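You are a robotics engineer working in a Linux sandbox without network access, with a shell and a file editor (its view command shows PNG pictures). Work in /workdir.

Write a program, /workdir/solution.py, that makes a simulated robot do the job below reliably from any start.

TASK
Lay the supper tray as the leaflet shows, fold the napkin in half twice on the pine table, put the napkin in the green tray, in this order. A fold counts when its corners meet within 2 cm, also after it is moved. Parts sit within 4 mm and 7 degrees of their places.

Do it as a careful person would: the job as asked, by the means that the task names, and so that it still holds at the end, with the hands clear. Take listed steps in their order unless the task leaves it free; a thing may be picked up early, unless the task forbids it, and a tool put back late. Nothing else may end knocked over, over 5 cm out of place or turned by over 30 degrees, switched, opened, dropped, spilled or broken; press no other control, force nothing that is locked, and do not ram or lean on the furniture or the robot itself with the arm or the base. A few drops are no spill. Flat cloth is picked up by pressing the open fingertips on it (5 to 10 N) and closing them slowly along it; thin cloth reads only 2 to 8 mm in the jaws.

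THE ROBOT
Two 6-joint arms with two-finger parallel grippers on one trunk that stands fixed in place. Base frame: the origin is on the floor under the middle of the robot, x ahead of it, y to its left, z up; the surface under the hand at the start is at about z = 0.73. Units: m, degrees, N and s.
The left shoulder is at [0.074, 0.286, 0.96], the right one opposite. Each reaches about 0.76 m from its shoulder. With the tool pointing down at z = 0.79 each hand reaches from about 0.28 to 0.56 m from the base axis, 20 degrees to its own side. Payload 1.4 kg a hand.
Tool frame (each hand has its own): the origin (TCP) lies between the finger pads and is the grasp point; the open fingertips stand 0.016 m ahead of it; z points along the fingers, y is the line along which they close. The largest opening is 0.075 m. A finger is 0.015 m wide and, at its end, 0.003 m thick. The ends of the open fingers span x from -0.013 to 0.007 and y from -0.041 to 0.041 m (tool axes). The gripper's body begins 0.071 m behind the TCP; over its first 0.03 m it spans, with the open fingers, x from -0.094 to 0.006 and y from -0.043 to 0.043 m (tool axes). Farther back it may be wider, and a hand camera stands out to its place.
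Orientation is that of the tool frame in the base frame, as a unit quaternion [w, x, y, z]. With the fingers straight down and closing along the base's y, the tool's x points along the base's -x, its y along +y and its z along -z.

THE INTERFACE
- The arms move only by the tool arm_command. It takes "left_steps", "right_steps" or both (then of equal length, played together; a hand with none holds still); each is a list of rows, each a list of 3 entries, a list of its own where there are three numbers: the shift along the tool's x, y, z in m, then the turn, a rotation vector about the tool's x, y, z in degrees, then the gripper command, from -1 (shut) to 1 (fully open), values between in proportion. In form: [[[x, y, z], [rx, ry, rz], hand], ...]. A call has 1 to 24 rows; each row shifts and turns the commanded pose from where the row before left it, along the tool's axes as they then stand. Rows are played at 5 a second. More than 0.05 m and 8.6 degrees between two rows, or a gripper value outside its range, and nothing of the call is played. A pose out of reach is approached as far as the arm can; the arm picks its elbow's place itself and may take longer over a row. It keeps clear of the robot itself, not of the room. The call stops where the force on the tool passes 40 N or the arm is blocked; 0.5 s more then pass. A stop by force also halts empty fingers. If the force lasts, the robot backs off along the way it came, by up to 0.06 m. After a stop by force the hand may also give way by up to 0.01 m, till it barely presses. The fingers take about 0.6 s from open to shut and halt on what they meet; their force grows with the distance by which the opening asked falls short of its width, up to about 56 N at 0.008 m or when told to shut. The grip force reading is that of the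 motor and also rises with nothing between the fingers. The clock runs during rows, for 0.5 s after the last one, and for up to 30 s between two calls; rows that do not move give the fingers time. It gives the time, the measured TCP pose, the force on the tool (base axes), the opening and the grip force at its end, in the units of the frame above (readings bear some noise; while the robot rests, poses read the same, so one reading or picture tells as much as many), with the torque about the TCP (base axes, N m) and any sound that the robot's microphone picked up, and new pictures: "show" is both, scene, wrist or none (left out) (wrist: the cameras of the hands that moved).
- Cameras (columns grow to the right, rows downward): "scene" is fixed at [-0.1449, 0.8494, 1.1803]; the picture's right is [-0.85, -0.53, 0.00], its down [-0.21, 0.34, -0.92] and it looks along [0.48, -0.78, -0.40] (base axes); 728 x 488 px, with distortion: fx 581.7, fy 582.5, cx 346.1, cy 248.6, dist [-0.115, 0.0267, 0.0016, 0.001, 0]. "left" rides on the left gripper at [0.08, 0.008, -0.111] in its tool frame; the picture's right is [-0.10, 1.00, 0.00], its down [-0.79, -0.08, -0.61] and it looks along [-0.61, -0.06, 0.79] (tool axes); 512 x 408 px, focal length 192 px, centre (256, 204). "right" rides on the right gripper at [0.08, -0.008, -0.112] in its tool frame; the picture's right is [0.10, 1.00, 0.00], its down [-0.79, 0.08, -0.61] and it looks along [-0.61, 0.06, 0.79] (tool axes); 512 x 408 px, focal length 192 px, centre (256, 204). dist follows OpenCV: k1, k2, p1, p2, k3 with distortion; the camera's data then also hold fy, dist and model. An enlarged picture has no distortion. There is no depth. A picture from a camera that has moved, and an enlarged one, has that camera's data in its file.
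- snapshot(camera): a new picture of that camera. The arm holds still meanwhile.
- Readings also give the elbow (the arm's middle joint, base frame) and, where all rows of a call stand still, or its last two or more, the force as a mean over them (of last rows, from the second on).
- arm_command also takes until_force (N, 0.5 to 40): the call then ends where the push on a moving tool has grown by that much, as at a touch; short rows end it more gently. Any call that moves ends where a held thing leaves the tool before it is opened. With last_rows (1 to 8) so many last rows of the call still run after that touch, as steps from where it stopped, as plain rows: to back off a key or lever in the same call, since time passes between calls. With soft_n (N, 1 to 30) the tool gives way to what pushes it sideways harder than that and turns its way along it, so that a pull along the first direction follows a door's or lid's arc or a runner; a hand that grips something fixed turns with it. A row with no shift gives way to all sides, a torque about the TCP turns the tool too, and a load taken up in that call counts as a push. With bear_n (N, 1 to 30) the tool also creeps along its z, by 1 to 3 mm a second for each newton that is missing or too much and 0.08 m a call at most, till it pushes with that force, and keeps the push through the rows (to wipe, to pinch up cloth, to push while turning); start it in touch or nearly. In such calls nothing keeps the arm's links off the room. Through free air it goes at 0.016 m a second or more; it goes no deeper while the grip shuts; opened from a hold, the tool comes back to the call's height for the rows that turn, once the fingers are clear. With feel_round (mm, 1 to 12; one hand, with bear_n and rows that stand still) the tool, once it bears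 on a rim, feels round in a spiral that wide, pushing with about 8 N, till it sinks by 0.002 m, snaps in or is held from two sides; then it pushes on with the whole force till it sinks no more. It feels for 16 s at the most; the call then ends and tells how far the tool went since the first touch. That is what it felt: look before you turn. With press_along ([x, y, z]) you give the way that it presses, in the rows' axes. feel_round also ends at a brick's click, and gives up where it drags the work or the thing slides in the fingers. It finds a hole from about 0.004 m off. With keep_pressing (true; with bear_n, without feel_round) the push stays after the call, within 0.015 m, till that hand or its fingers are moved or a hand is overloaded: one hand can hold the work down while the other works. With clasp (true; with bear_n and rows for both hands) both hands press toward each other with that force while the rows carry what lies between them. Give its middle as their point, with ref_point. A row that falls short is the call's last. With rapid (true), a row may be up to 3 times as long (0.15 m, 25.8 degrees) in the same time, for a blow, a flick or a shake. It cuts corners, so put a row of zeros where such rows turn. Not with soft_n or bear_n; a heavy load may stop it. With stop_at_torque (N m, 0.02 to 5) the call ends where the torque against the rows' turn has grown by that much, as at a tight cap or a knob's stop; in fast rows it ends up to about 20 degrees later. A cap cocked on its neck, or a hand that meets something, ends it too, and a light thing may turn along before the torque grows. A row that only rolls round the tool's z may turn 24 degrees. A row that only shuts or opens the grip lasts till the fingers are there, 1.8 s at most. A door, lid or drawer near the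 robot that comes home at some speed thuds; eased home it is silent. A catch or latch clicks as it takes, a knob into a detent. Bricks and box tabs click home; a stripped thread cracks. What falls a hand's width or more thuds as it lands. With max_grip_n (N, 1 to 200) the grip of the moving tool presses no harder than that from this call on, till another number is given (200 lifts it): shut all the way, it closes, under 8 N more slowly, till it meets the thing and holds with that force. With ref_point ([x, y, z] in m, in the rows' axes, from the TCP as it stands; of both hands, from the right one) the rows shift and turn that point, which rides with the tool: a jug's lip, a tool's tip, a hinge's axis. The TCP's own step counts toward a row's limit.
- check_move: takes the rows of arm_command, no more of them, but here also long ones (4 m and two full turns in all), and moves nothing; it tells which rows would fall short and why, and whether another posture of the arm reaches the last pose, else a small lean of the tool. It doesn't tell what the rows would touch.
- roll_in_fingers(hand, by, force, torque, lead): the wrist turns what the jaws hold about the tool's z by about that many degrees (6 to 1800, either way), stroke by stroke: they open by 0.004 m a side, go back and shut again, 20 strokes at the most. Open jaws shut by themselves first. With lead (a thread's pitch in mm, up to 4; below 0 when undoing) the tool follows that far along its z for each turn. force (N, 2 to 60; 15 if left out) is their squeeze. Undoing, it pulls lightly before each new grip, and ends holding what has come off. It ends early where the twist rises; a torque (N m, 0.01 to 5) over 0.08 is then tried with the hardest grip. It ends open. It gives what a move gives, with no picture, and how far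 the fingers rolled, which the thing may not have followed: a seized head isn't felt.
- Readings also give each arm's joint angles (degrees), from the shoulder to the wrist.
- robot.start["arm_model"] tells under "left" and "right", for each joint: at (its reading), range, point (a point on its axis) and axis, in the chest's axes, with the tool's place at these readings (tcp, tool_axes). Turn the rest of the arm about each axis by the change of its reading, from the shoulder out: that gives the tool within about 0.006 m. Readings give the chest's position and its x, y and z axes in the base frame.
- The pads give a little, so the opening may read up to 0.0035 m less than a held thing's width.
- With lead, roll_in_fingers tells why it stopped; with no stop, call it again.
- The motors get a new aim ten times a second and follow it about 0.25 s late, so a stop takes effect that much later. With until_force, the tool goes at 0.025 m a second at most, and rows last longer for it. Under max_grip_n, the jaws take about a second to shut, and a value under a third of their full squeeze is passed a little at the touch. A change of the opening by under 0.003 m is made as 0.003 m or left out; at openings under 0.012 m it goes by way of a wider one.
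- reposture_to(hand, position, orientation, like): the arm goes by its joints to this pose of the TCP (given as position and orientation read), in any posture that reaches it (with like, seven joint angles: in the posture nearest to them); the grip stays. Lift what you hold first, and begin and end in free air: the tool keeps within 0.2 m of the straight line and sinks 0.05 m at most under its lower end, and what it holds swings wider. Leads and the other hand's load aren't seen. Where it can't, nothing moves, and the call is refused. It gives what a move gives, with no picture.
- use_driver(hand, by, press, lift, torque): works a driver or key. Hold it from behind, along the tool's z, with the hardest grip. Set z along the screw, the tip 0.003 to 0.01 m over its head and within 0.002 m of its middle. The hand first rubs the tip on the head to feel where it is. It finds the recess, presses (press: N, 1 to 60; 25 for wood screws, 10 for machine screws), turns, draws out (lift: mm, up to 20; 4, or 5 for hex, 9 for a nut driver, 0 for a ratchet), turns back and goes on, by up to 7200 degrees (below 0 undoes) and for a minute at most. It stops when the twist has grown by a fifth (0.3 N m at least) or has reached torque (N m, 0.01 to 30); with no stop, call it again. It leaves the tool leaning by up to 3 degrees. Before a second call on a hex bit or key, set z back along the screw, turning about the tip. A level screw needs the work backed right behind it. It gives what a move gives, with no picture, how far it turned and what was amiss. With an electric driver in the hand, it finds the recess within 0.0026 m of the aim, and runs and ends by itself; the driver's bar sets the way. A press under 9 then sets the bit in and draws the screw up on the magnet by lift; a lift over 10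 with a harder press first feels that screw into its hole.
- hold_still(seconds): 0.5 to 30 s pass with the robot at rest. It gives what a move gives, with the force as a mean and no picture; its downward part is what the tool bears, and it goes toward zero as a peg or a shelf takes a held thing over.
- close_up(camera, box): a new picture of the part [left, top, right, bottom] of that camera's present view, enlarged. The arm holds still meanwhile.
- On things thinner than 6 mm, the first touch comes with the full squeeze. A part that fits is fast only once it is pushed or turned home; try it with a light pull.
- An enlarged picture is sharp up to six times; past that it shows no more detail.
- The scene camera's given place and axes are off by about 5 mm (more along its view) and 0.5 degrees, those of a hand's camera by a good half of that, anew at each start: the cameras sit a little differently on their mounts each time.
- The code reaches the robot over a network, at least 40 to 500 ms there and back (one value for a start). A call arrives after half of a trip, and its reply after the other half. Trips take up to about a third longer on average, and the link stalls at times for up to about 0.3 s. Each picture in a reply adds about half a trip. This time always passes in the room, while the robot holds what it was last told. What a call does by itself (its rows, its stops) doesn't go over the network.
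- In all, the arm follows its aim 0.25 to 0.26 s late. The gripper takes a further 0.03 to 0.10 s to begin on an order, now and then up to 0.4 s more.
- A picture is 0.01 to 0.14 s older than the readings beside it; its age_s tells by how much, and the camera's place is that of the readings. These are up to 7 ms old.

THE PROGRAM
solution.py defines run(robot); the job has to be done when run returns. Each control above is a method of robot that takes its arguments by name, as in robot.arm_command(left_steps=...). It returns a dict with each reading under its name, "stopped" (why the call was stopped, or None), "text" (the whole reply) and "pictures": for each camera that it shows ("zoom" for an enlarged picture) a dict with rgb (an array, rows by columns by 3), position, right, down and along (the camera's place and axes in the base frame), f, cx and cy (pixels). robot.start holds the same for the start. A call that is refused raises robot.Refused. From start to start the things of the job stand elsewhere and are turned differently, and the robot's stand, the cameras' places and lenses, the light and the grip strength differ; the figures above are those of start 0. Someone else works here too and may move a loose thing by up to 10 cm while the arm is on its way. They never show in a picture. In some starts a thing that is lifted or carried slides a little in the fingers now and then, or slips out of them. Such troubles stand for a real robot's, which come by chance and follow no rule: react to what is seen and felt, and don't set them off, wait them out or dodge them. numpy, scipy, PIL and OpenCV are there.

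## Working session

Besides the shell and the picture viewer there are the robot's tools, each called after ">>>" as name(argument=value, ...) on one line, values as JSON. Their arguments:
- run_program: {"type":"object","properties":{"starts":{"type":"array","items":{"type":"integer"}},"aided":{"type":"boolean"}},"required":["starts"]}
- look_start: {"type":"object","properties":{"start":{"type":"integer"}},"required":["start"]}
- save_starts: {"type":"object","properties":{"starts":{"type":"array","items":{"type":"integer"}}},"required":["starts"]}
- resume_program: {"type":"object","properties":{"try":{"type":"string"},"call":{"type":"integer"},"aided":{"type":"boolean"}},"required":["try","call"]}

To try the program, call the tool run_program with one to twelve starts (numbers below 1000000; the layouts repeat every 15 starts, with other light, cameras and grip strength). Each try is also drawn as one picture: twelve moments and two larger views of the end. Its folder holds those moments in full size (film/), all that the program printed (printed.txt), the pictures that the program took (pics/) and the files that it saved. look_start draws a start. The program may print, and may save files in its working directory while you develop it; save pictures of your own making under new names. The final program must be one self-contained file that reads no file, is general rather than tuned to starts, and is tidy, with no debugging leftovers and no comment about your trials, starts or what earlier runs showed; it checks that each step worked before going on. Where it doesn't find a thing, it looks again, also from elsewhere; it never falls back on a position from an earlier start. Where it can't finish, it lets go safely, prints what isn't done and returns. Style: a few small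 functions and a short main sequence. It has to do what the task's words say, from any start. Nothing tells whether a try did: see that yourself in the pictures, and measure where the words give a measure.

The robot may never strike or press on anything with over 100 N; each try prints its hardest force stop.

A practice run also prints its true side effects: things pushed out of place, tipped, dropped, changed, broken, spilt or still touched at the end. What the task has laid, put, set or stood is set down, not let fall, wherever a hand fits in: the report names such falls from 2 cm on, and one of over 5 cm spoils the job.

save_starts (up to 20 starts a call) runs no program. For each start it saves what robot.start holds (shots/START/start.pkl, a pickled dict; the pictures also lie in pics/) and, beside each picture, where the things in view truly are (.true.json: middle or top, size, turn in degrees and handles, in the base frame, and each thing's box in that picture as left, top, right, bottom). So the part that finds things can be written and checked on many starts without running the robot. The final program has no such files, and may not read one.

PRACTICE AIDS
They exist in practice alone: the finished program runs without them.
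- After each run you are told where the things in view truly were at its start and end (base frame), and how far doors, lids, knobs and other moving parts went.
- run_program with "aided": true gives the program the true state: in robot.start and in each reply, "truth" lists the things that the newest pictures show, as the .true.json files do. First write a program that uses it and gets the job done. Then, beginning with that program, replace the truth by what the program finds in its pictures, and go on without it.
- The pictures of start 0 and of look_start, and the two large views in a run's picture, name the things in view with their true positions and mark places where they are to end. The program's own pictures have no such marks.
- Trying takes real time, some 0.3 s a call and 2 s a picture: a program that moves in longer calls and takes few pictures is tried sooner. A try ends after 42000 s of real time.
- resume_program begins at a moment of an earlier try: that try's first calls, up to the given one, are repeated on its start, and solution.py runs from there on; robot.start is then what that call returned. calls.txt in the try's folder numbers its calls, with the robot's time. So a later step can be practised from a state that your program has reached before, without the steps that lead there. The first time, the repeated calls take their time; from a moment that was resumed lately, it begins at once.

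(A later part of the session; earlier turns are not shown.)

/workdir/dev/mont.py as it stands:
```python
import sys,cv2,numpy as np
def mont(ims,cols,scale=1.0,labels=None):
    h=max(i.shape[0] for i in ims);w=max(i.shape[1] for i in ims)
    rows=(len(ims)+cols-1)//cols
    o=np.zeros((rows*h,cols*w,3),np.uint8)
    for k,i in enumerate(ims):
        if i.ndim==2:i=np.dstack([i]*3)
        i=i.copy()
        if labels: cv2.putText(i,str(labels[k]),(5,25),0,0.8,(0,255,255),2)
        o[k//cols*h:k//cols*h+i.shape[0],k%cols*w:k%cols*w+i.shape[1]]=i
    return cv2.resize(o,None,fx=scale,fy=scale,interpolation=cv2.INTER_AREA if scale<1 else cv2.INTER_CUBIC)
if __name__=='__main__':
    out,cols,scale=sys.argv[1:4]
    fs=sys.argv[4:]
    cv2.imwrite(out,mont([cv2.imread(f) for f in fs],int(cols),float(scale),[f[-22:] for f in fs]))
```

```bash
cd /workdir && sed -n 345,470p runs/115_start478/out.txt | cut -c1-200; cat src/f_finding.py
```

```text
   fit r first chopstick 24 24 24 0.04 arm [-0. -0.  0.] [ 0. -0.  0.] at [ 0.225  -0.288   0.7528] [-0.8  0.  -0. ]
   off first chopstick [ 1.3  1.2 -0.3] 0.8
   way 0 0.5 0.0 0.012
#179 t=203.4   r13 [0.263 0.046 0.93 ] F[-1.3, -4.1, -1.1] o=75.1 g=0
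#180 snapshot {'camera': 'right'}
   fit r green tray 40 40 40 0.0 arm [ 0.4 -0.3 -0.2] [-0.1 -0.  -0.1] at [0.3542 0.3202 0.73  ] [ 0.   0.  -1.1]
   spot second chopstick [ 0.559  0.262  0.1   24.   ]
#181 close_up {'camera': 'right', 'box': [187, 62, 319, 173]}
   fit r second chopstick 88 28 28 0.03 arm [-0. -0.  0.] [-0.  0.  0.] at [0.2709 0.0838 0.747 ] [ 0.  -0.  23.8]
   fit r second chopstick 88 50 47 0.33 arm [-0.  -0.   0.1] [-0. -0.  0.] at [0.2687 0.0829 0.7469] [ 0.   0.  23.9]
   fit r second chopstick 88 38 28 0.69 arm [-0.   0.   0.1] [-0.  0. -0.] at [0.2705 0.0831 0.7469] [-0.1 -0.  24.7]
   fit r second chopstick 88 51 51 0.5 arm [-0.  -0.   0.1] [-0. -0.  0.] at [0.2644 0.0924 0.7469] [ 0.   0.  23.8]
   fit r second chopstick 88 74 55 0.54 arm [-0.1 -0.2  0.7] [-0.   0.1  0. ] at [0.2717 0.0783 0.7463] [-0.7 -0.  22.5]
   fit r second chopstick 88 78 73 0.5 arm [-0.  -0.1  0.3] [-0.  0.  0.] at [0.2709 0.0777 0.7467] [-0.3  0.  23.7]
   fit r second chopstick 24 24 20 0.62 arm [ 0. -0. -0.] [ 0.  0. -0.] at [0.2709 0.0777 0.7467] [-0.3  0.  23.7]
   off second chopstick [ 35.9 367.   -6.3] 0.3
#182 t=209.8   r2 [0.262 0.047 0.929] F[-0.1, -0.2, 0.0] o=20.0 g=0
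   plan second chopstick 1.84 tilt 0 spins 0 0
   way 0 0.5 0.0 0.012
#186 t=213.3   r10 [0.278 0.072 0.814] F[-0.8, -0.1, 0.9] o=17.0 g=0
#187 snapshot {'camera': 'right'}
   fit r green tray 35 35 35 0.08 arm [-0.1 -0.4 -1.2] [-0.3  0.1 -0. ] at [0.3543 0.3203 0.73  ] [ 0.   0.  -1.1]
#188 close_up {'camera': 'right', 'box': [231, 1, 296, 252]}
   fit r second chopstick 88 69 67 0.19 arm [ 0.  -0.   0.1] [-0. -0. -0.] at [0.2683 0.0792 0.7466] [-0.   0.  23.9]
   fit r second chopstick 24 16 16 0.35 arm [ 0.  0. -0.] [ 0. -0. -0.] at [0.2683 0.0792 0.7466] [-0.   0.  23.9]
#189 t=215.4   r4 [0.273 0.071 0.787] F[-0.5, 0.3, 0.4] o=17.0 g=0
   steer [ 0.1 -2.4 -3.1]
#190 close_up {'camera': 'right', 'box': [225, 0, 298, 270]}
   fit r second chopstick 81 68 66 0.16 arm [-0.  -0.   0.1] [-0. -0. -0.] at [0.2682 0.0799 0.7465] [ 0.   0.  23.9]
   fit r second chopstick 24 16 16 0.2 arm [-0.  0.  0.] [-0.  0. -0.] at [0.2682 0.0799 0.7465] [ 0.   0.  23.9]
#191 t=217.1   r3 [0.274 0.076 0.775] F[-0.3, -0.6, -0.1] o=17.0 g=0
   steer [0.8 1.5 3. ]
#192 t=218.4   r3 [0.274 0.075 0.76 ] F[0.2, 0.0, 0.8] o=17.0 g=0
   steer [ 0.5  0.4 -0.5]
#193 snapshot {'camera': 'right'}
   ERR second chopstick est-true [  6.2 -13.8  -0.5] true-place [ 27. 383.  -6.] tilt 0.0 0 yaw 24.0 114.0
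#194 t=220.8 {'max_grip_n': 30}  r4 [0.272 0.075 0.759] F[1.8, 2.9, 0.1] o=5.7 g=29
#196 right hand would fall short: row 2, 3 (row 2: the arm would meet the robot's body; short by 0.095 m and 6.0 de
#197 right hand would fall short: row 2, 3 (row 2: the arm would meet the robot's body; short by 0.127 m and 8.0 de
#198 right hand would fall short: row 2, 3 (row 2: the arm would meet the robot's body; short by 0.069 m and 4.0 de
#199 right hand would fall short: row 2, 3 (row 2: the arm would meet the robot's body; short by 0.19 m and 12.0 de
#200 right hand would fall short: row 2, 3 (row 2: the arm would meet the robot's body; short by 0.147 m and 8.0 de
#201 right hand would fall short: row 2, 3 (row 2: the arm would meet the robot's body; short by 0.088 m and 4.0 de
#202 right hand would fall short: row 2, 3 (row 2: the arm would meet the robot's body; short by 0.214 m and 13.0 d
#203 right hand would fall short: row 2, 3 (row 2: the arm would meet the robot's body; short by 0.164 m and 9.0 de
#204 right hand would fall short: row 2, 3 (row 2: the arm would meet the robot's body; short by 0.105 m and 5.0 de
#205 right hand would fall short: row 2, 3 (row 2: the arm would meet the robot's body; short by 0.232 m and 14.0 d
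#206 right hand would fall short: row 2, 3 (row 2: the arm would meet the robot's body; short by 0.18 m and 10.0 de
#207 right hand would fall short: row 2, 3 (row 2: the arm would meet the robot's body; short by 0.122 m and 4.0 de
#208 right hand would fall short: row 2, 3 (row 2: the arm would meet the robot's body; short by 0.249 m and 15.0 d
#210 right hand would fall short: row 2 (row 2: the arm would meet the robot's body; short by 0.035 m and 2.0 degre
#211 right hand would fall short: row 2, 3 (row 2: the arm would meet the robot's body; short by 0.088 m and 5.0 de
#212 right hand would fall short: row 2, 3 (row 2: the arm would meet the robot's body; short by 0.048 m and 3.0 de
#213 right hand would fall short: row 2, 3 (row 2: the arm would meet the robot's body; short by 0.131 m and 8.0 de
#214 right hand would fall short: row 2, 3 (row 2: the arm would meet the robot's body; short by 0.118 m and 7.0 de
#215 right hand would fall short: row 2, 3 (row 2: the arm would meet the robot's body; short by 0.07 m and 3.0 deg
#216 right hand would fall short: row 2, 3 (row 2: the arm would meet the robot's body; short by 0.172 m and 11.0 d
#217 right hand would fall short: row 2, 3 (row 2: the arm would meet the robot's body; short by 0.14 m and 8.0 deg
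#218 right hand would fall short: row 2, 3 (row 2: the arm would meet the robot's body; short by 0.09 m and 4.0 deg
#219 right hand would fall short: row 2, 3 (row 2: the arm would meet the robot's body; short by 0.199 m and 12.0 d
#220 right hand would fall short: row 2, 3 (row 2: the arm would meet the robot's body; short by 0.158 m and 8.0 de
#221 right hand would fall short: row 2, 3 (row 2: the arm would meet the robot's body; short by 0.108 m and 4.0 de
#222 right hand would fall short: row 2, 3 (row 2: the arm would meet the robot's body; short by 0.219 m and 13.0 d
   way 0.08 0.5 0.0 0.012
#224 t=229.5   r11 [0.272 0.074 0.832] F[-1.0, -3.0, -0.1] o=5.7 g=29
#225 t=234.3   r20 [ 0.237 -0.295  0.843] F[-0.1, 2.0, -0.3] o=5.7 g=29
#226 snapshot {'camera': 'right'}
   fit r tray 64 59 59 0.0 arm [0.4 1.  0. ] [ 0.1 -0.   0. ] at [ 0.2847 -0.2893  0.73  ] [ 0.  0. -0.]
#227 close_up {'camera': 'right', 'box': [222, 0, 315, 289]}
   fit r second chopstick 50 14 14 0.2 arm [-0.1  0.   0. ] [-0. -0. -0.] at [ 0.2377 -0.2857  0.8315] [ 0.4 -0.2  0.2]
   fit r second chopstick 50 15 15 0.16 arm [-0.1  0.   0. ] [-0. -0. -0.] at [ 0.2378 -0.2857  0.8315] [ 0.4 -0.6  0.1]
   fit r second chopstick 50 35 35 0.05 arm [ 0.5 -0.2  0. ] [0. 0. 0.] at [ 0.2338 -0.2841  0.8325] [ 0.1 -0.6 -0.3]
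   fit r second chopstick 50 35 35 0.01 arm [ 0.5 -0.2  0. ] [0. 0. 0.] at [ 0.2338 -0.2841  0.8325] [ 0.1 -0.6 -0.3]
   fit r second chopstick 51 41 41 0.08 arm [ 0.6 -0.2  0. ] [0. 0. 0.] at [ 0.2329 -0.2846  0.8228] [ 0.  -0.7 -0.3]
   fit r second chopstick 24 24 24 0.08 arm [ 0.  0. -0.] [ 0.  0. -0.] at [ 0.2329 -0.2846  0.8228] [ 0.  -0.7 -0.3]
   ERR second chopstick est-true [ -3.3 -17.2 -14.2] true-place [ 1. 22. 84.] tilt 0.7 1 yaw -0.3 91.0
#228 t=237.5   r8 [ 0.237 -0.301  0.795] F[0.0, -0.5, 0.3] o=5.7 g=29
   steer [-1.9 -1.6  1.4]
#229 t=238.4   r1 [ 0.238 -0.299  0.789] F[-0.6, -1.0, 0.6] o=5.7 g=29
   steer [-0.8 -0.   0.2]
#230 snapshot {'camera': 'right'}
   fit r tray 60 55 55 0.09 arm [-0.3 -0.4  0.6] [ 0.  -0.  -0.1] at [ 0.2852 -0.2894  0.73  ] [ 0.  0. -0.]
#231 close_up {'camera': 'right', 'box': [228, 0, 320, 282]}
   fit r second chopstick 51 16 16 0.04 arm [ 0.1 -0.2  0. ] [-0.  0. -0.] at [ 0.2325 -0.2878  0.7688] [0.3 0.2 0.4]
   fit r second chopstick 50 16 16 0.04 arm [ 0.1 -0.2  0. ] [-0.  0. -0.] at [ 0.2325 -0.2878  0.7688] [0.3 0.2 0.4]
   fit r second chopstick 51 51 51 0.05 arm [ 0.6 -0.2  0. ] [-0.  0.  0.] at [ 0.2286 -0.2879  0.7683] [ 0.7  0.7 -0.4]
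   fit r second chopstick 24 24 24 0.0 arm [-0.  0. -0.] [ 0. -0. -0.] at [ 0.2286 -0.2879  0.7683] [ 0.7  0.7 -0.4]
   ERR second chopstick est-true [ 3.9  0.6 15.3] true-place [-11.   1.   0.] tilt 1.0 0 yaw -0.4 90.0
#232 t=240.3   r2 [ 0.244 -0.3    0.784] F[-0.3, 0.4, 1.3] o=5.7 g=29
   steer [-0.9  0.4 -1.7]
#233 t=241.2   r1 [ 0.244 -0.302  0.781] F[-1.8, -0.3, 0.2] o=5.7 g=29
   steer [-0.6 -1.2  0.1]
#234 t=242.1   r1 [ 0.245 -0.3    0.778] F[0.6, -0.9, 0.8] o=5.7 g=29
   steer [0.8 0.4 0.5]
#235 t=243.0   r1 [ 0.247 -0.3    0.774] F[0.5, 0.7, 1.0] o=5.7 g=29
   steer [2.8 0.4 0.1]
#236 snapshot {'camera': 'right'}
   ERR second chopstick est-true [ 3.9  0.6 15.3] true-place [-11.   1.   0.] tilt 1.0 0 yaw -0.4 90.0
#237 t=244.6   r2 [ 0.247 -0.3    0.774] F[0.1, 0.3, -0.2] o=10.0 g=0
#238 t=246.9   r8 [ 0.244 -0.3    0.822] F[-0.2, 0.5, -0.2] o=10.0 g=0
   steer [-3.  -0.5 -2.1]
#239 snapshot {'camera': 'right'}
   fit r tray 71 69 69 0.1 arm [ 0.2  0.3 -0.1] [ 0.1  0.  -0. ] at [ 0.2857 -0.2895  0.73  ] [ 0.  0. -0.]
#240 close_up {'camera': 'right', 'box': [235, 9, 310, 252]}
   fit r second chopstick 58 18 18 0.1 arm [ 0. -0. -0.] [-0.  0. -0.] at [ 0.2304 -0.2886  0.753 ] [-0.   0.   0.8]
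   fit r second chopstick 57 18 18 0.1 arm [ 0. -0. -0.] [-0.  0. -0.] at [ 0.2304 -0.2886  0.753 ] [-0.   0.   0.8]
   fit r second chopstick 58 18 18 0.08 arm [ 0.  0. -0.] [ 0. -0. -0.] at [ 0.2306 -0.2886  0.753 ] [-0.   0.   0.6]
   fit r second chopstick 57 18 18 0.08 arm [ 0.  0. -0.] [ 0. -0. -0.] at [ 0.2305 -0.2886  0.753 ] [0.  0.  0.7]
   fit r second chopstick 58 18 18 0.08 arm [ 0. -0.  0.] [-0.  0. -0.] at [ 0.2306 -0.2886  0.753 ] [0.  0.  0.6]
   fit r second chopstick 57 18 18 0.08 arm [ 0. -0.  0.] [-0.  0. -0.] at [ 0.2306 -0.2886  0.753 ] [0.  0.  0.7]
   way 0 0.5 0.0 0.012
#242 t=251.8   r15 [ 0.278 -0.307  0.929] F[2.0, 0.3, 0.0] o=74.5 g=0
#243 snapshot {'camera': 'right'}
   fit r tray 113 110 110 0.12 arm [-0.5  1.1 -0.2] [-0.  -0.1  0.2] at [ 0.2857 -0.2895  0.73  ] [ 0.  0. -0.]
   spot second chopstick [ 0.686  0.254 -0.274  2.   ]
#244 close_up {'camera': 'right', 'box': [190, 71, 387, 135]}
   fit r second chopstick 88 80 79 0.09 arm [ 0. -0.  0.] [0. 0. 0.] at [ 0.2517 -0.268   0.7529] [-0.  -0.   1.2]
   fit r second chopstick 24 24 24 0.15 arm [ 0. -0.  0.] [0. 0. 0.] at [ 0.2517 -0.268   0.7529] [-0.  -0.   1.2]
   off second chopstick [16.  21.6 -0.1] 0.0
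#245 t=258.4   r2 [ 0.277 -0.307  0.93 ] F[-0.3, -0.5, 0.7] o=8.9 g=0
   plan second chopstick 3.13 tilt 10 spins 0 0
   way 0 0.5 0.0 0.012
#249 t=262.7   r15 [ 0.25  -0.282  0.817] F[0.5, -0.8, 1.3] o=8.9 g=0
#250 snapshot {'camera': 'right'}
   fit r tray 76 74 74 0.1 arm [ 0.1 -0.4  0.5] [-0.  -0.  -0.1] at [ 0.2857 -0.2895  0.73  ] [ 0.  0. -0.]
#251 close_up {'camera': 'right', 'box': [227, 0, 298, 236]}
# ---------------------------------------------------------------- finding a way

HOVER = 0.05
CLEAR = TABLE + 0.11    # a hand at this height passes over all that stands on the table


@functools.cache
def hand_points(opening):
    """Points all over the hand, in the tool's frame."""
    return np.concatenate([np.linspace(a, b, 5) for piece in gripper_pieces(opening) + WRIST
                           for a, b in itertools.combinations(np.array(piece), 2)])


def box_gaps(estimate, points, names):
    """How far each point stays from the nearest of these boxes."""
    gaps = np.ones(len(points))
    for name in estimate.slots.keys() & names:
        local, box = apply(np.linalg.inv(estimate.where(name)), points), BOXES[name]
        beside = (np.abs(local[:, :2] - np.outer(local[:, 2], (box.slope, 0))) - box.half).max(axis=1)
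        gaps = np.minimum(gaps, np.maximum(beside, local[:, 2] - box.height))
    return gaps


def clearance(estimate, points, but=None):
    """How far the points stay from the wall, the leaflet and the vessels."""
    gaps = [points[:, 1].min() - estimate.get("wall")[0], box_gaps(estimate, points, ["leaflet"]).min()]
    for name in VESSELS.keys() & estimate.slots.keys() - {but}:
        x, y, z = (points - estimate.get(name)[:3]).T
        gaps.append(np.maximum(np.hypot(x, y) - VESSELS[name].radius, z - VESSELS[name].height).min())
    return min(gaps)


def plan_way(arm, begin, end, points, heights, load=None):
    """The lowest, and then the straightest, way on which these points of the tool pass the other things."""
    def gap(frame):
        return clearance(arm.estimate, apply(frame, points), load)

    way = (end - begin)[:3, 3]
    halfway = arm.tool((arm.joints_for(begin)[0] + arm.joints_for(end)[0]) / 2)[:3, :3]
    asides = sorted(np.arange(-6, 7) * 0.02, key=abs)
    usable = functools.cache(lambda up: allowed(arm, [shifted(frame, up * UP) for frame in (begin, end)], arm.opening))
    for height, aside, share in itertools.product(heights, asides, (0.5, 0.25, 0.75)):
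        if aside and not usable(height):
            continue
        bend = pose(begin[:3, 3] + share * way + aside * unit(np.cross(UP, way)), halfway)
        if load:
            bend[:3, :3] = advanced(begin, share * difference(begin, end))[:3, :3]
        path = [shifted(frame, height * UP) for frame in (begin, bend, end)]
        needed = min(0.012, gap(path[0]) - 0.002, gap(path[2]) - 0.002)
        if all(gap(advanced(a, part * difference(a, b))) > needed for a, b in zip(path, path[1:])
               for part in np.linspace(0, 1, 9)) and allowed(arm, path, arm.opening):
            TRACE("way", height, share, round(aside, 2), round(needed, 3))  # DEV
            return path
    raise Failed("there is no free way for the hand")


def travel(arm, target, opening):
    """Take the empty hand up, across and down to a pose."""
    begin, end = (shifted(frame, max(0, CLEAR - frame[2, 3]) * UP) for frame in (arm.tool(), target))
    if arm.room(begin) < 3:
        begin = arm.nearer(begin, 0.025)
    path = plan_way(arm, begin, end, hand_points(max(opening, arm.opening)), (0, -0.02, -0.035))
    move({arm: path + [target] * (not np.allclose(path[-1], target))}, opening=opening)


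def overlook(arm, point, distance=0.32):
    """A pose from which the hand's camera has the point in the middle of its free view."""
    yaw = yaw_of(point - arm.chain.points[0])
    sight = arm.mount[:3, 3] + distance * np.array([-0.2, 0, 0.98])
    targets = [pose(point - pointing(yaw, tilt) @ sight, pointing(yaw, tilt)) for tilt in range(-10, 46, 5)]
    return max(targets, key=lambda target: min(arm.room(target), 25))


# ---------------------------------------------------------------- finding the tableware

# How uncertain the place and the turn of a thing are.
STANDING = [0.02, 0.02, 0.0005, 0.01, 0.01, 1e-4]
PERCHED = [0.01, 0.01, 0.003, 0.08, 0.08, 1e-4]
LYING = [0.02, 0.02, 0.001, 0.015, 1e-4, 0.1]
HELD = [0.003, 0.003, 0.003, 0.03, 0.03, 0.03]
# Places to look at, in the tray's frame.
SEARCHED = [(0.17, 0, 0), (0.29, 0, 0), (0, 0.27, 0), (0, 0.38, 0), (0.2, 0.15, 0), (0, 0.15, 0), (0, 0, 0)]


def place_of(estimate, name):
    return estimate.where("tray") @ pose(PLACES[name])


def within_reach(arm):
    return np.linalg.norm(GRID - arm.chain.points[0, :2], axis=2) < 0.72


def spot_vessel(view, name):
    """The place with the best round rim of the right size and colour."""
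    vessel = VESSELS[name]
    masks = from_above(view, TABLE + vessel.height)
    dx, dy = np.gradient(cv2.GaussianBlur(np.log(masks["rgb"] + 10), (0, 0), 0.8), axis=(0, 1))
    grain = np.sum((dx + 1j * dy) ** 2, axis=2) / (np.sum(dx ** 2 + dy ** 2, axis=2) + 0.003) * masks["seen"]
    cells = np.add.outer(np.arange(-30, 31), 1j * np.arange(-30, 31)) * CELL
    ring = np.exp(-((np.abs(cells) - vessel.radius) / CELL) ** 2)
    roundness = signal.fftconvolve(grain, ring * np.exp(-2j * np.angle(cells)) / ring.sum(), "same").real
    colour, napkin = (cv2.GaussianBlur(np.float32(masks[key]), (0, 0), 0.7 * vessel.radius / CELL)
                      for key in (vessel.colour, "blue"))
    score = roundness * np.minimum(colour / (0.1 if vessel.colour == "navy" else 0.3), 1)
    score *= (napkin < 0.2) & within_reach(view.arm)
    cell = np.unravel_index(score.argmax(), score.shape)
    TRACE("spot", name, round(score[cell], 2), round(colour[cell], 2), GRID[cell])  # DEV
    return flat_pose(*GRID[cell]) if score[cell] > 0.35 else None


def spot_stick(view, name):
    """The pose of the best pale line, other than the one that the other chopstick makes."""
    estimate, height = view.arm.estimate, TABLE + STAND_TOP + STICK_THICK / 2
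    masks = from_above(view, height)
    pale = np.log(masks["rgb"].min(axis=2) + 10)
    ridge = masks["seen"] & (cv2.morphologyEx(pale, cv2.MORPH_TOPHAT, np.ones((7, 7))) > 0.16)
    ridge &= within_reach(view.arm) & ~ndimage.binary_closing(masks["blue"], iterations=5)
    for other in set(STICKS) & estimate.slots.keys() - {name}:
        local = np.abs((GRID - estimate.get(other)[:2]) @ estimate.where(other)[:2, :2])
        ridge &= (local[..., 0] > 0.007) | (local[..., 1] > STICK_HALF + 0.01)
    ground = masks["wood"] | masks["brown"] | masks["red"] | masks["blue"]
    score, x, y, yaw = best_match(ridge, ground, masks["seen"], [rectangle(0.002, STICK_HALF)], range(-50, 51, 2))
    TRACE("spot", name, np.round([score, x, y, yaw], 3))  # DEV
    if score < 0.3:
        return None
    across, along = np.meshgrid(np.arange(-5, 6) * CELL, np.arange(-70, 71) * CELL)
    band = apply(flat_pose(x, y, height, yaw), np.dstack([across, along, 0 * along]))
    ridge, brown, red, seen = (sample(mask, (band[..., 1::-1] - GRID[0, 0, ::-1]) / CELL) > 0.5
                               for mask in (ridge, masks["brown"], masks["red"], masks["seen"]))
    # The thick end is where the line begins; what shows beside the line tells what it lies on.
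    end = 8 + np.correlate(ridge[:, 4:7].any(axis=1), np.r_[np.full(8, -2.0), np.ones(24)])[:70].argmax()
    if not seen[end - 4, 5]:
        return None
    rails = brown[end:end + 52].any() and brown[end + 52:end + 105].any()
    support = REST_TOP if red[end:].mean() > 0.2 else STAND_TOP if rails else 0
    end = view.on_plane(view.pixels(band[end, 5:6]), TABLE + support + STICK_THICK / 2)[0]
    return flat_pose(*end, yaw) @ pose((0, STICK_HALF, 0))


def look(arm, reply=None):
    """The reply's picture, or else a new one; the trays in it tell the arm's present errors."""
    view = View(arm, reply["pictures"][arm.hand]) if reply else glance(arm)
    view.trays = [name for name in TRAYS if fit(view, name, 0.007, 0.45)]
    return view


def measure(arm, name, frame, least=0.77):
    """Find a thing close to where it is expected, in an enlarged picture; in the fingers it may have slid down."""
    estimate = arm.estimate
    view = glance(arm, np.concatenate([apply(frame, BODIES[name] + margin) for margin in circle(0.018, 4)]))
    sideways = holding(arm) or view.camera()[2, 3] < apply(frame, BODIES[name])[:, 2].max() + 0.025
    outlines = STICK_OUTLINES if name in STICKS else [side_edges(name) if sideways else EDGES[name]]
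    if holding(arm):
        sigma, guesses = HELD, [(0.004, 0), (0.008, 0), (0.008, -0.01 * UP), (0.008, -0.018 * UP)]
    elif name in STICKS:
        sigma, guesses = LYING, [(0.006, along * frame[:3, 1]) for along in (0, 0.008, -0.008, 0.016)]
    else:
        on_tray = box_gaps(estimate, frame[None, :3, 3], ["tray"])[0] < 0.02
        sigma, guesses = PERCHED if on_tray else STANDING, [(0.008, 0), (0.004, 0)]
    for (reach, offset), edges in itertools.product(guesses, outlines):
        estimate.put(name, shifted(frame, offset), sigma)
        if name in VESSELS and fit(view, name, reach, least, edges=edges):
            return True
        if (name in STICKS and fit(view, name, reach, 0.75, edges=edges + 4 * edges[2:3])
                and fit(view, name, 0.002, edges=4 * edges[2:3])):
            return True
    estimate.put(name, frame, sigma)
    return False


def find(view, name):
    """Search the whole view for a piece of tableware; chopsticks side by side on their rests hide each other."""
    arm = view.arm
    frames = [spot_vessel(view, name)] if name in VESSELS else [spot_stick(view, name), place_of(arm.estimate, name)]
    return any(measure(arm, name, frame) for frame in frames if frame is not None)


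def search(arm, names):
    """Look where the things were seen last, and then from elsewhere, till they are found."""
    estimate, missing = arm.estimate, list(names)
    tray = estimate.where("tray")
    points = [estimate.get(name)[:3] - 0.04 * LEFT * (name not in VESSELS)
              for name in names + ["stand"] * (names[0] in STICKS) if name in estimate.slots]
    for x, y, _ in points + list(apply(tray, SEARCHED if names[0] in VESSELS else SEARCHED[2:])):
        travel(arm, overlook(arm, np.array([max(x, 0.28), max(y, tray[1, 3] - 0.03), TABLE])), WIDE)
        view = look(arm)
        missing = [name for name in missing if not find(view, name)]
        if not missing:
            return
    raise Failed(f"the {missing[0]} was not found")
```

```bash
cd /workdir/dev && cat show2.py | head -40; ls ../runs/115_start478/ | head -30; ls ../runs/115_start478/pics | sed -n 1,400p | tr '\n' ' ' | cut -c1-3000
```

```text
import sys,pickle,cv2
from mont import mont
# show2.py cols scale run:i,j,a-b[cam] ...
ims=[];lab=[]
for a in sys.argv[3:]:
    run,idx=a.split(':'); log=pickle.load(open('/workdir/runs/'+run.replace('_','_start')+'/log.pkl','rb'))
    for t in idx.split(','):
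        cam=t[-1] if t[-1].isalpha() else ''; t=t.rstrip('lrs'); lo,hi=(t.split('-')*2)[:2]
        for i in range(int(lo),min(int(hi)+1,len(log))):
            for c,p in (log[i][2].get('pictures') or {}).items():
                c=log[i][1].get('camera',c)
                if cam and c[0]!=cam: continue
                im=p['rgb']; im=(cv2.imdecode(im,1) if im.ndim==1 else im)[...,::-1]
                f=min(512/im.shape[1],408/im.shape[0])
                if f<1: im=cv2.resize(im,None,fx=f,fy=f,interpolation=cv2.INTER_AREA)
                ims.append(im);lab.append(f'{run.split("_")[1]}:{i}{c[0]}')
cv2.imwrite('/workdir/dev/m1.jpg',mont(ims,int(sys.argv[1]),float(sys.argv[2]),lab))
calls.txt
film
film.png
log.pkl
out.txt
pics
printed.txt
solution.py
000_left.json 000_left.png 000_right.json 000_right.png 000_scene.json 000_scene.png 001_left.json 001_left.png 001_right.json 001_right.png 002_left.json 002_left.png 002_right.json 002_right.png 004_left.json 004_left.png 004_right.json 004_right.png 006_left.json 006_left.png 006_right.json 006_right.png 008_left.json 008_left.png 008_right.json 008_right.png 014_right.json 014_right.png 015_zoom.json 015_zoom.png 016_zoom.json 016_zoom.png 017_zoom.json 017_zoom.png 025_right.json 025_right.png 026_zoom.json 026_zoom.png 028_zoom.json 028_zoom.png 032_right.json 032_right.png 038_right.json 038_right.png 039_zoom.json 039_zoom.png 042_right.json 042_right.png 043_zoom.json 043_zoom.png 049_right.json 049_right.png 053_right.json 053_right.png 054_zoom.json 054_zoom.png 062_right.json 062_right.png 063_zoom.json 063_zoom.png 065_zoom.json 065_zoom.png 069_right.json 069_right.png 075_right.json 075_right.png 076_zoom.json 076_zoom.png 079_right.json 079_right.png 080_zoom.json 080_zoom.png 086_right.json 086_right.png 090_right.json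 090_right.png 091_zoom.json 091_zoom.png 098_right.json 098_right.png 099_zoom.json 099_zoom.png 101_zoom.json 101_zoom.png 104_right.json 104_right.png 110_right.json 110_right.png 111_zoom.json 111_zoom.png 115_right.json 115_right.png 116_zoom.json 116_zoom.png 121_right.json 121_right.png 125_right.json 125_right.png 126_zoom.json 126_zoom.png 129_left.json 129_left.png 129_right.json 129_right.png 131_left.json 131_left.png 131_right.json 131_right.png 137_left.json 137_left.png 137_right.json 137_right.png 142_right.json 142_right.png 143_zoom.json 143_zoom.png 156_right.json 156_right.png 157_zoom.json 157_zoom.png 159_zoom.json 159_zoom.png 162_right.json 162_right.png 189_right.json 189_right.png 190_zoom.json 190_zoom.png 193_right.json 193_right.png 194_zoom.json 194_zoom.png 199_right.json 199_right.png 203_right.json 203_right.png 204_zoom.json 204_zoom.png 207_right.json 207_right.png 208_zoom.json 208_zoom.png 215_right.json 215_right.png 216_zoom.json 216_zoom.png 218_zoom.json 218_zoom.png 221_right.json 221_right.png 256_right.json 256_right.png 257_zoom.json 257_zoom.png 260_right.json 260_right.png 261_zoom.json 261_zoom.png 266_right.json 266_right.png 270_right.json 270_right.png 271_zoom.json 271_zoom.png 274_right.json 274_right.png 275_zoom.json 275_zoom.png 282_right.json 282_right.png 283_zoom.json 283_zoom.png 287_right.json 287_right.png 288_zoom.json 288_zoom.png 295_right.json 295_right.png 296_zoom.json 296_zoom.png 300_right.json 300_right.png 301_zoom.json 301_zoom.png 308_right.json 308_right.png 309_zoom.json 309_zoom.png 313_right.json 313_right.png 314_zoom.json 314_zoom.png 321_right.json 321_right.png 322_zoom.json 322_zoom.png 326_right.json 326_right.png 327_zoom.json 327_zoom.png 334_right.json 334_right.png 335_zoom.json 335_zoom.png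 337_zoom.json 337_zoom.png 340_right.json 340_right.png 345_right.json 345_right.png 346_zoom.json 346_zoom.png 353_right.json 353_right.png
```

```bash
cd /workdir/dev && python3 show2.py 4 0.9 115_478:180,181,187,188,226,227,230,231,239,243,244,250
```

```text
(no output)
```

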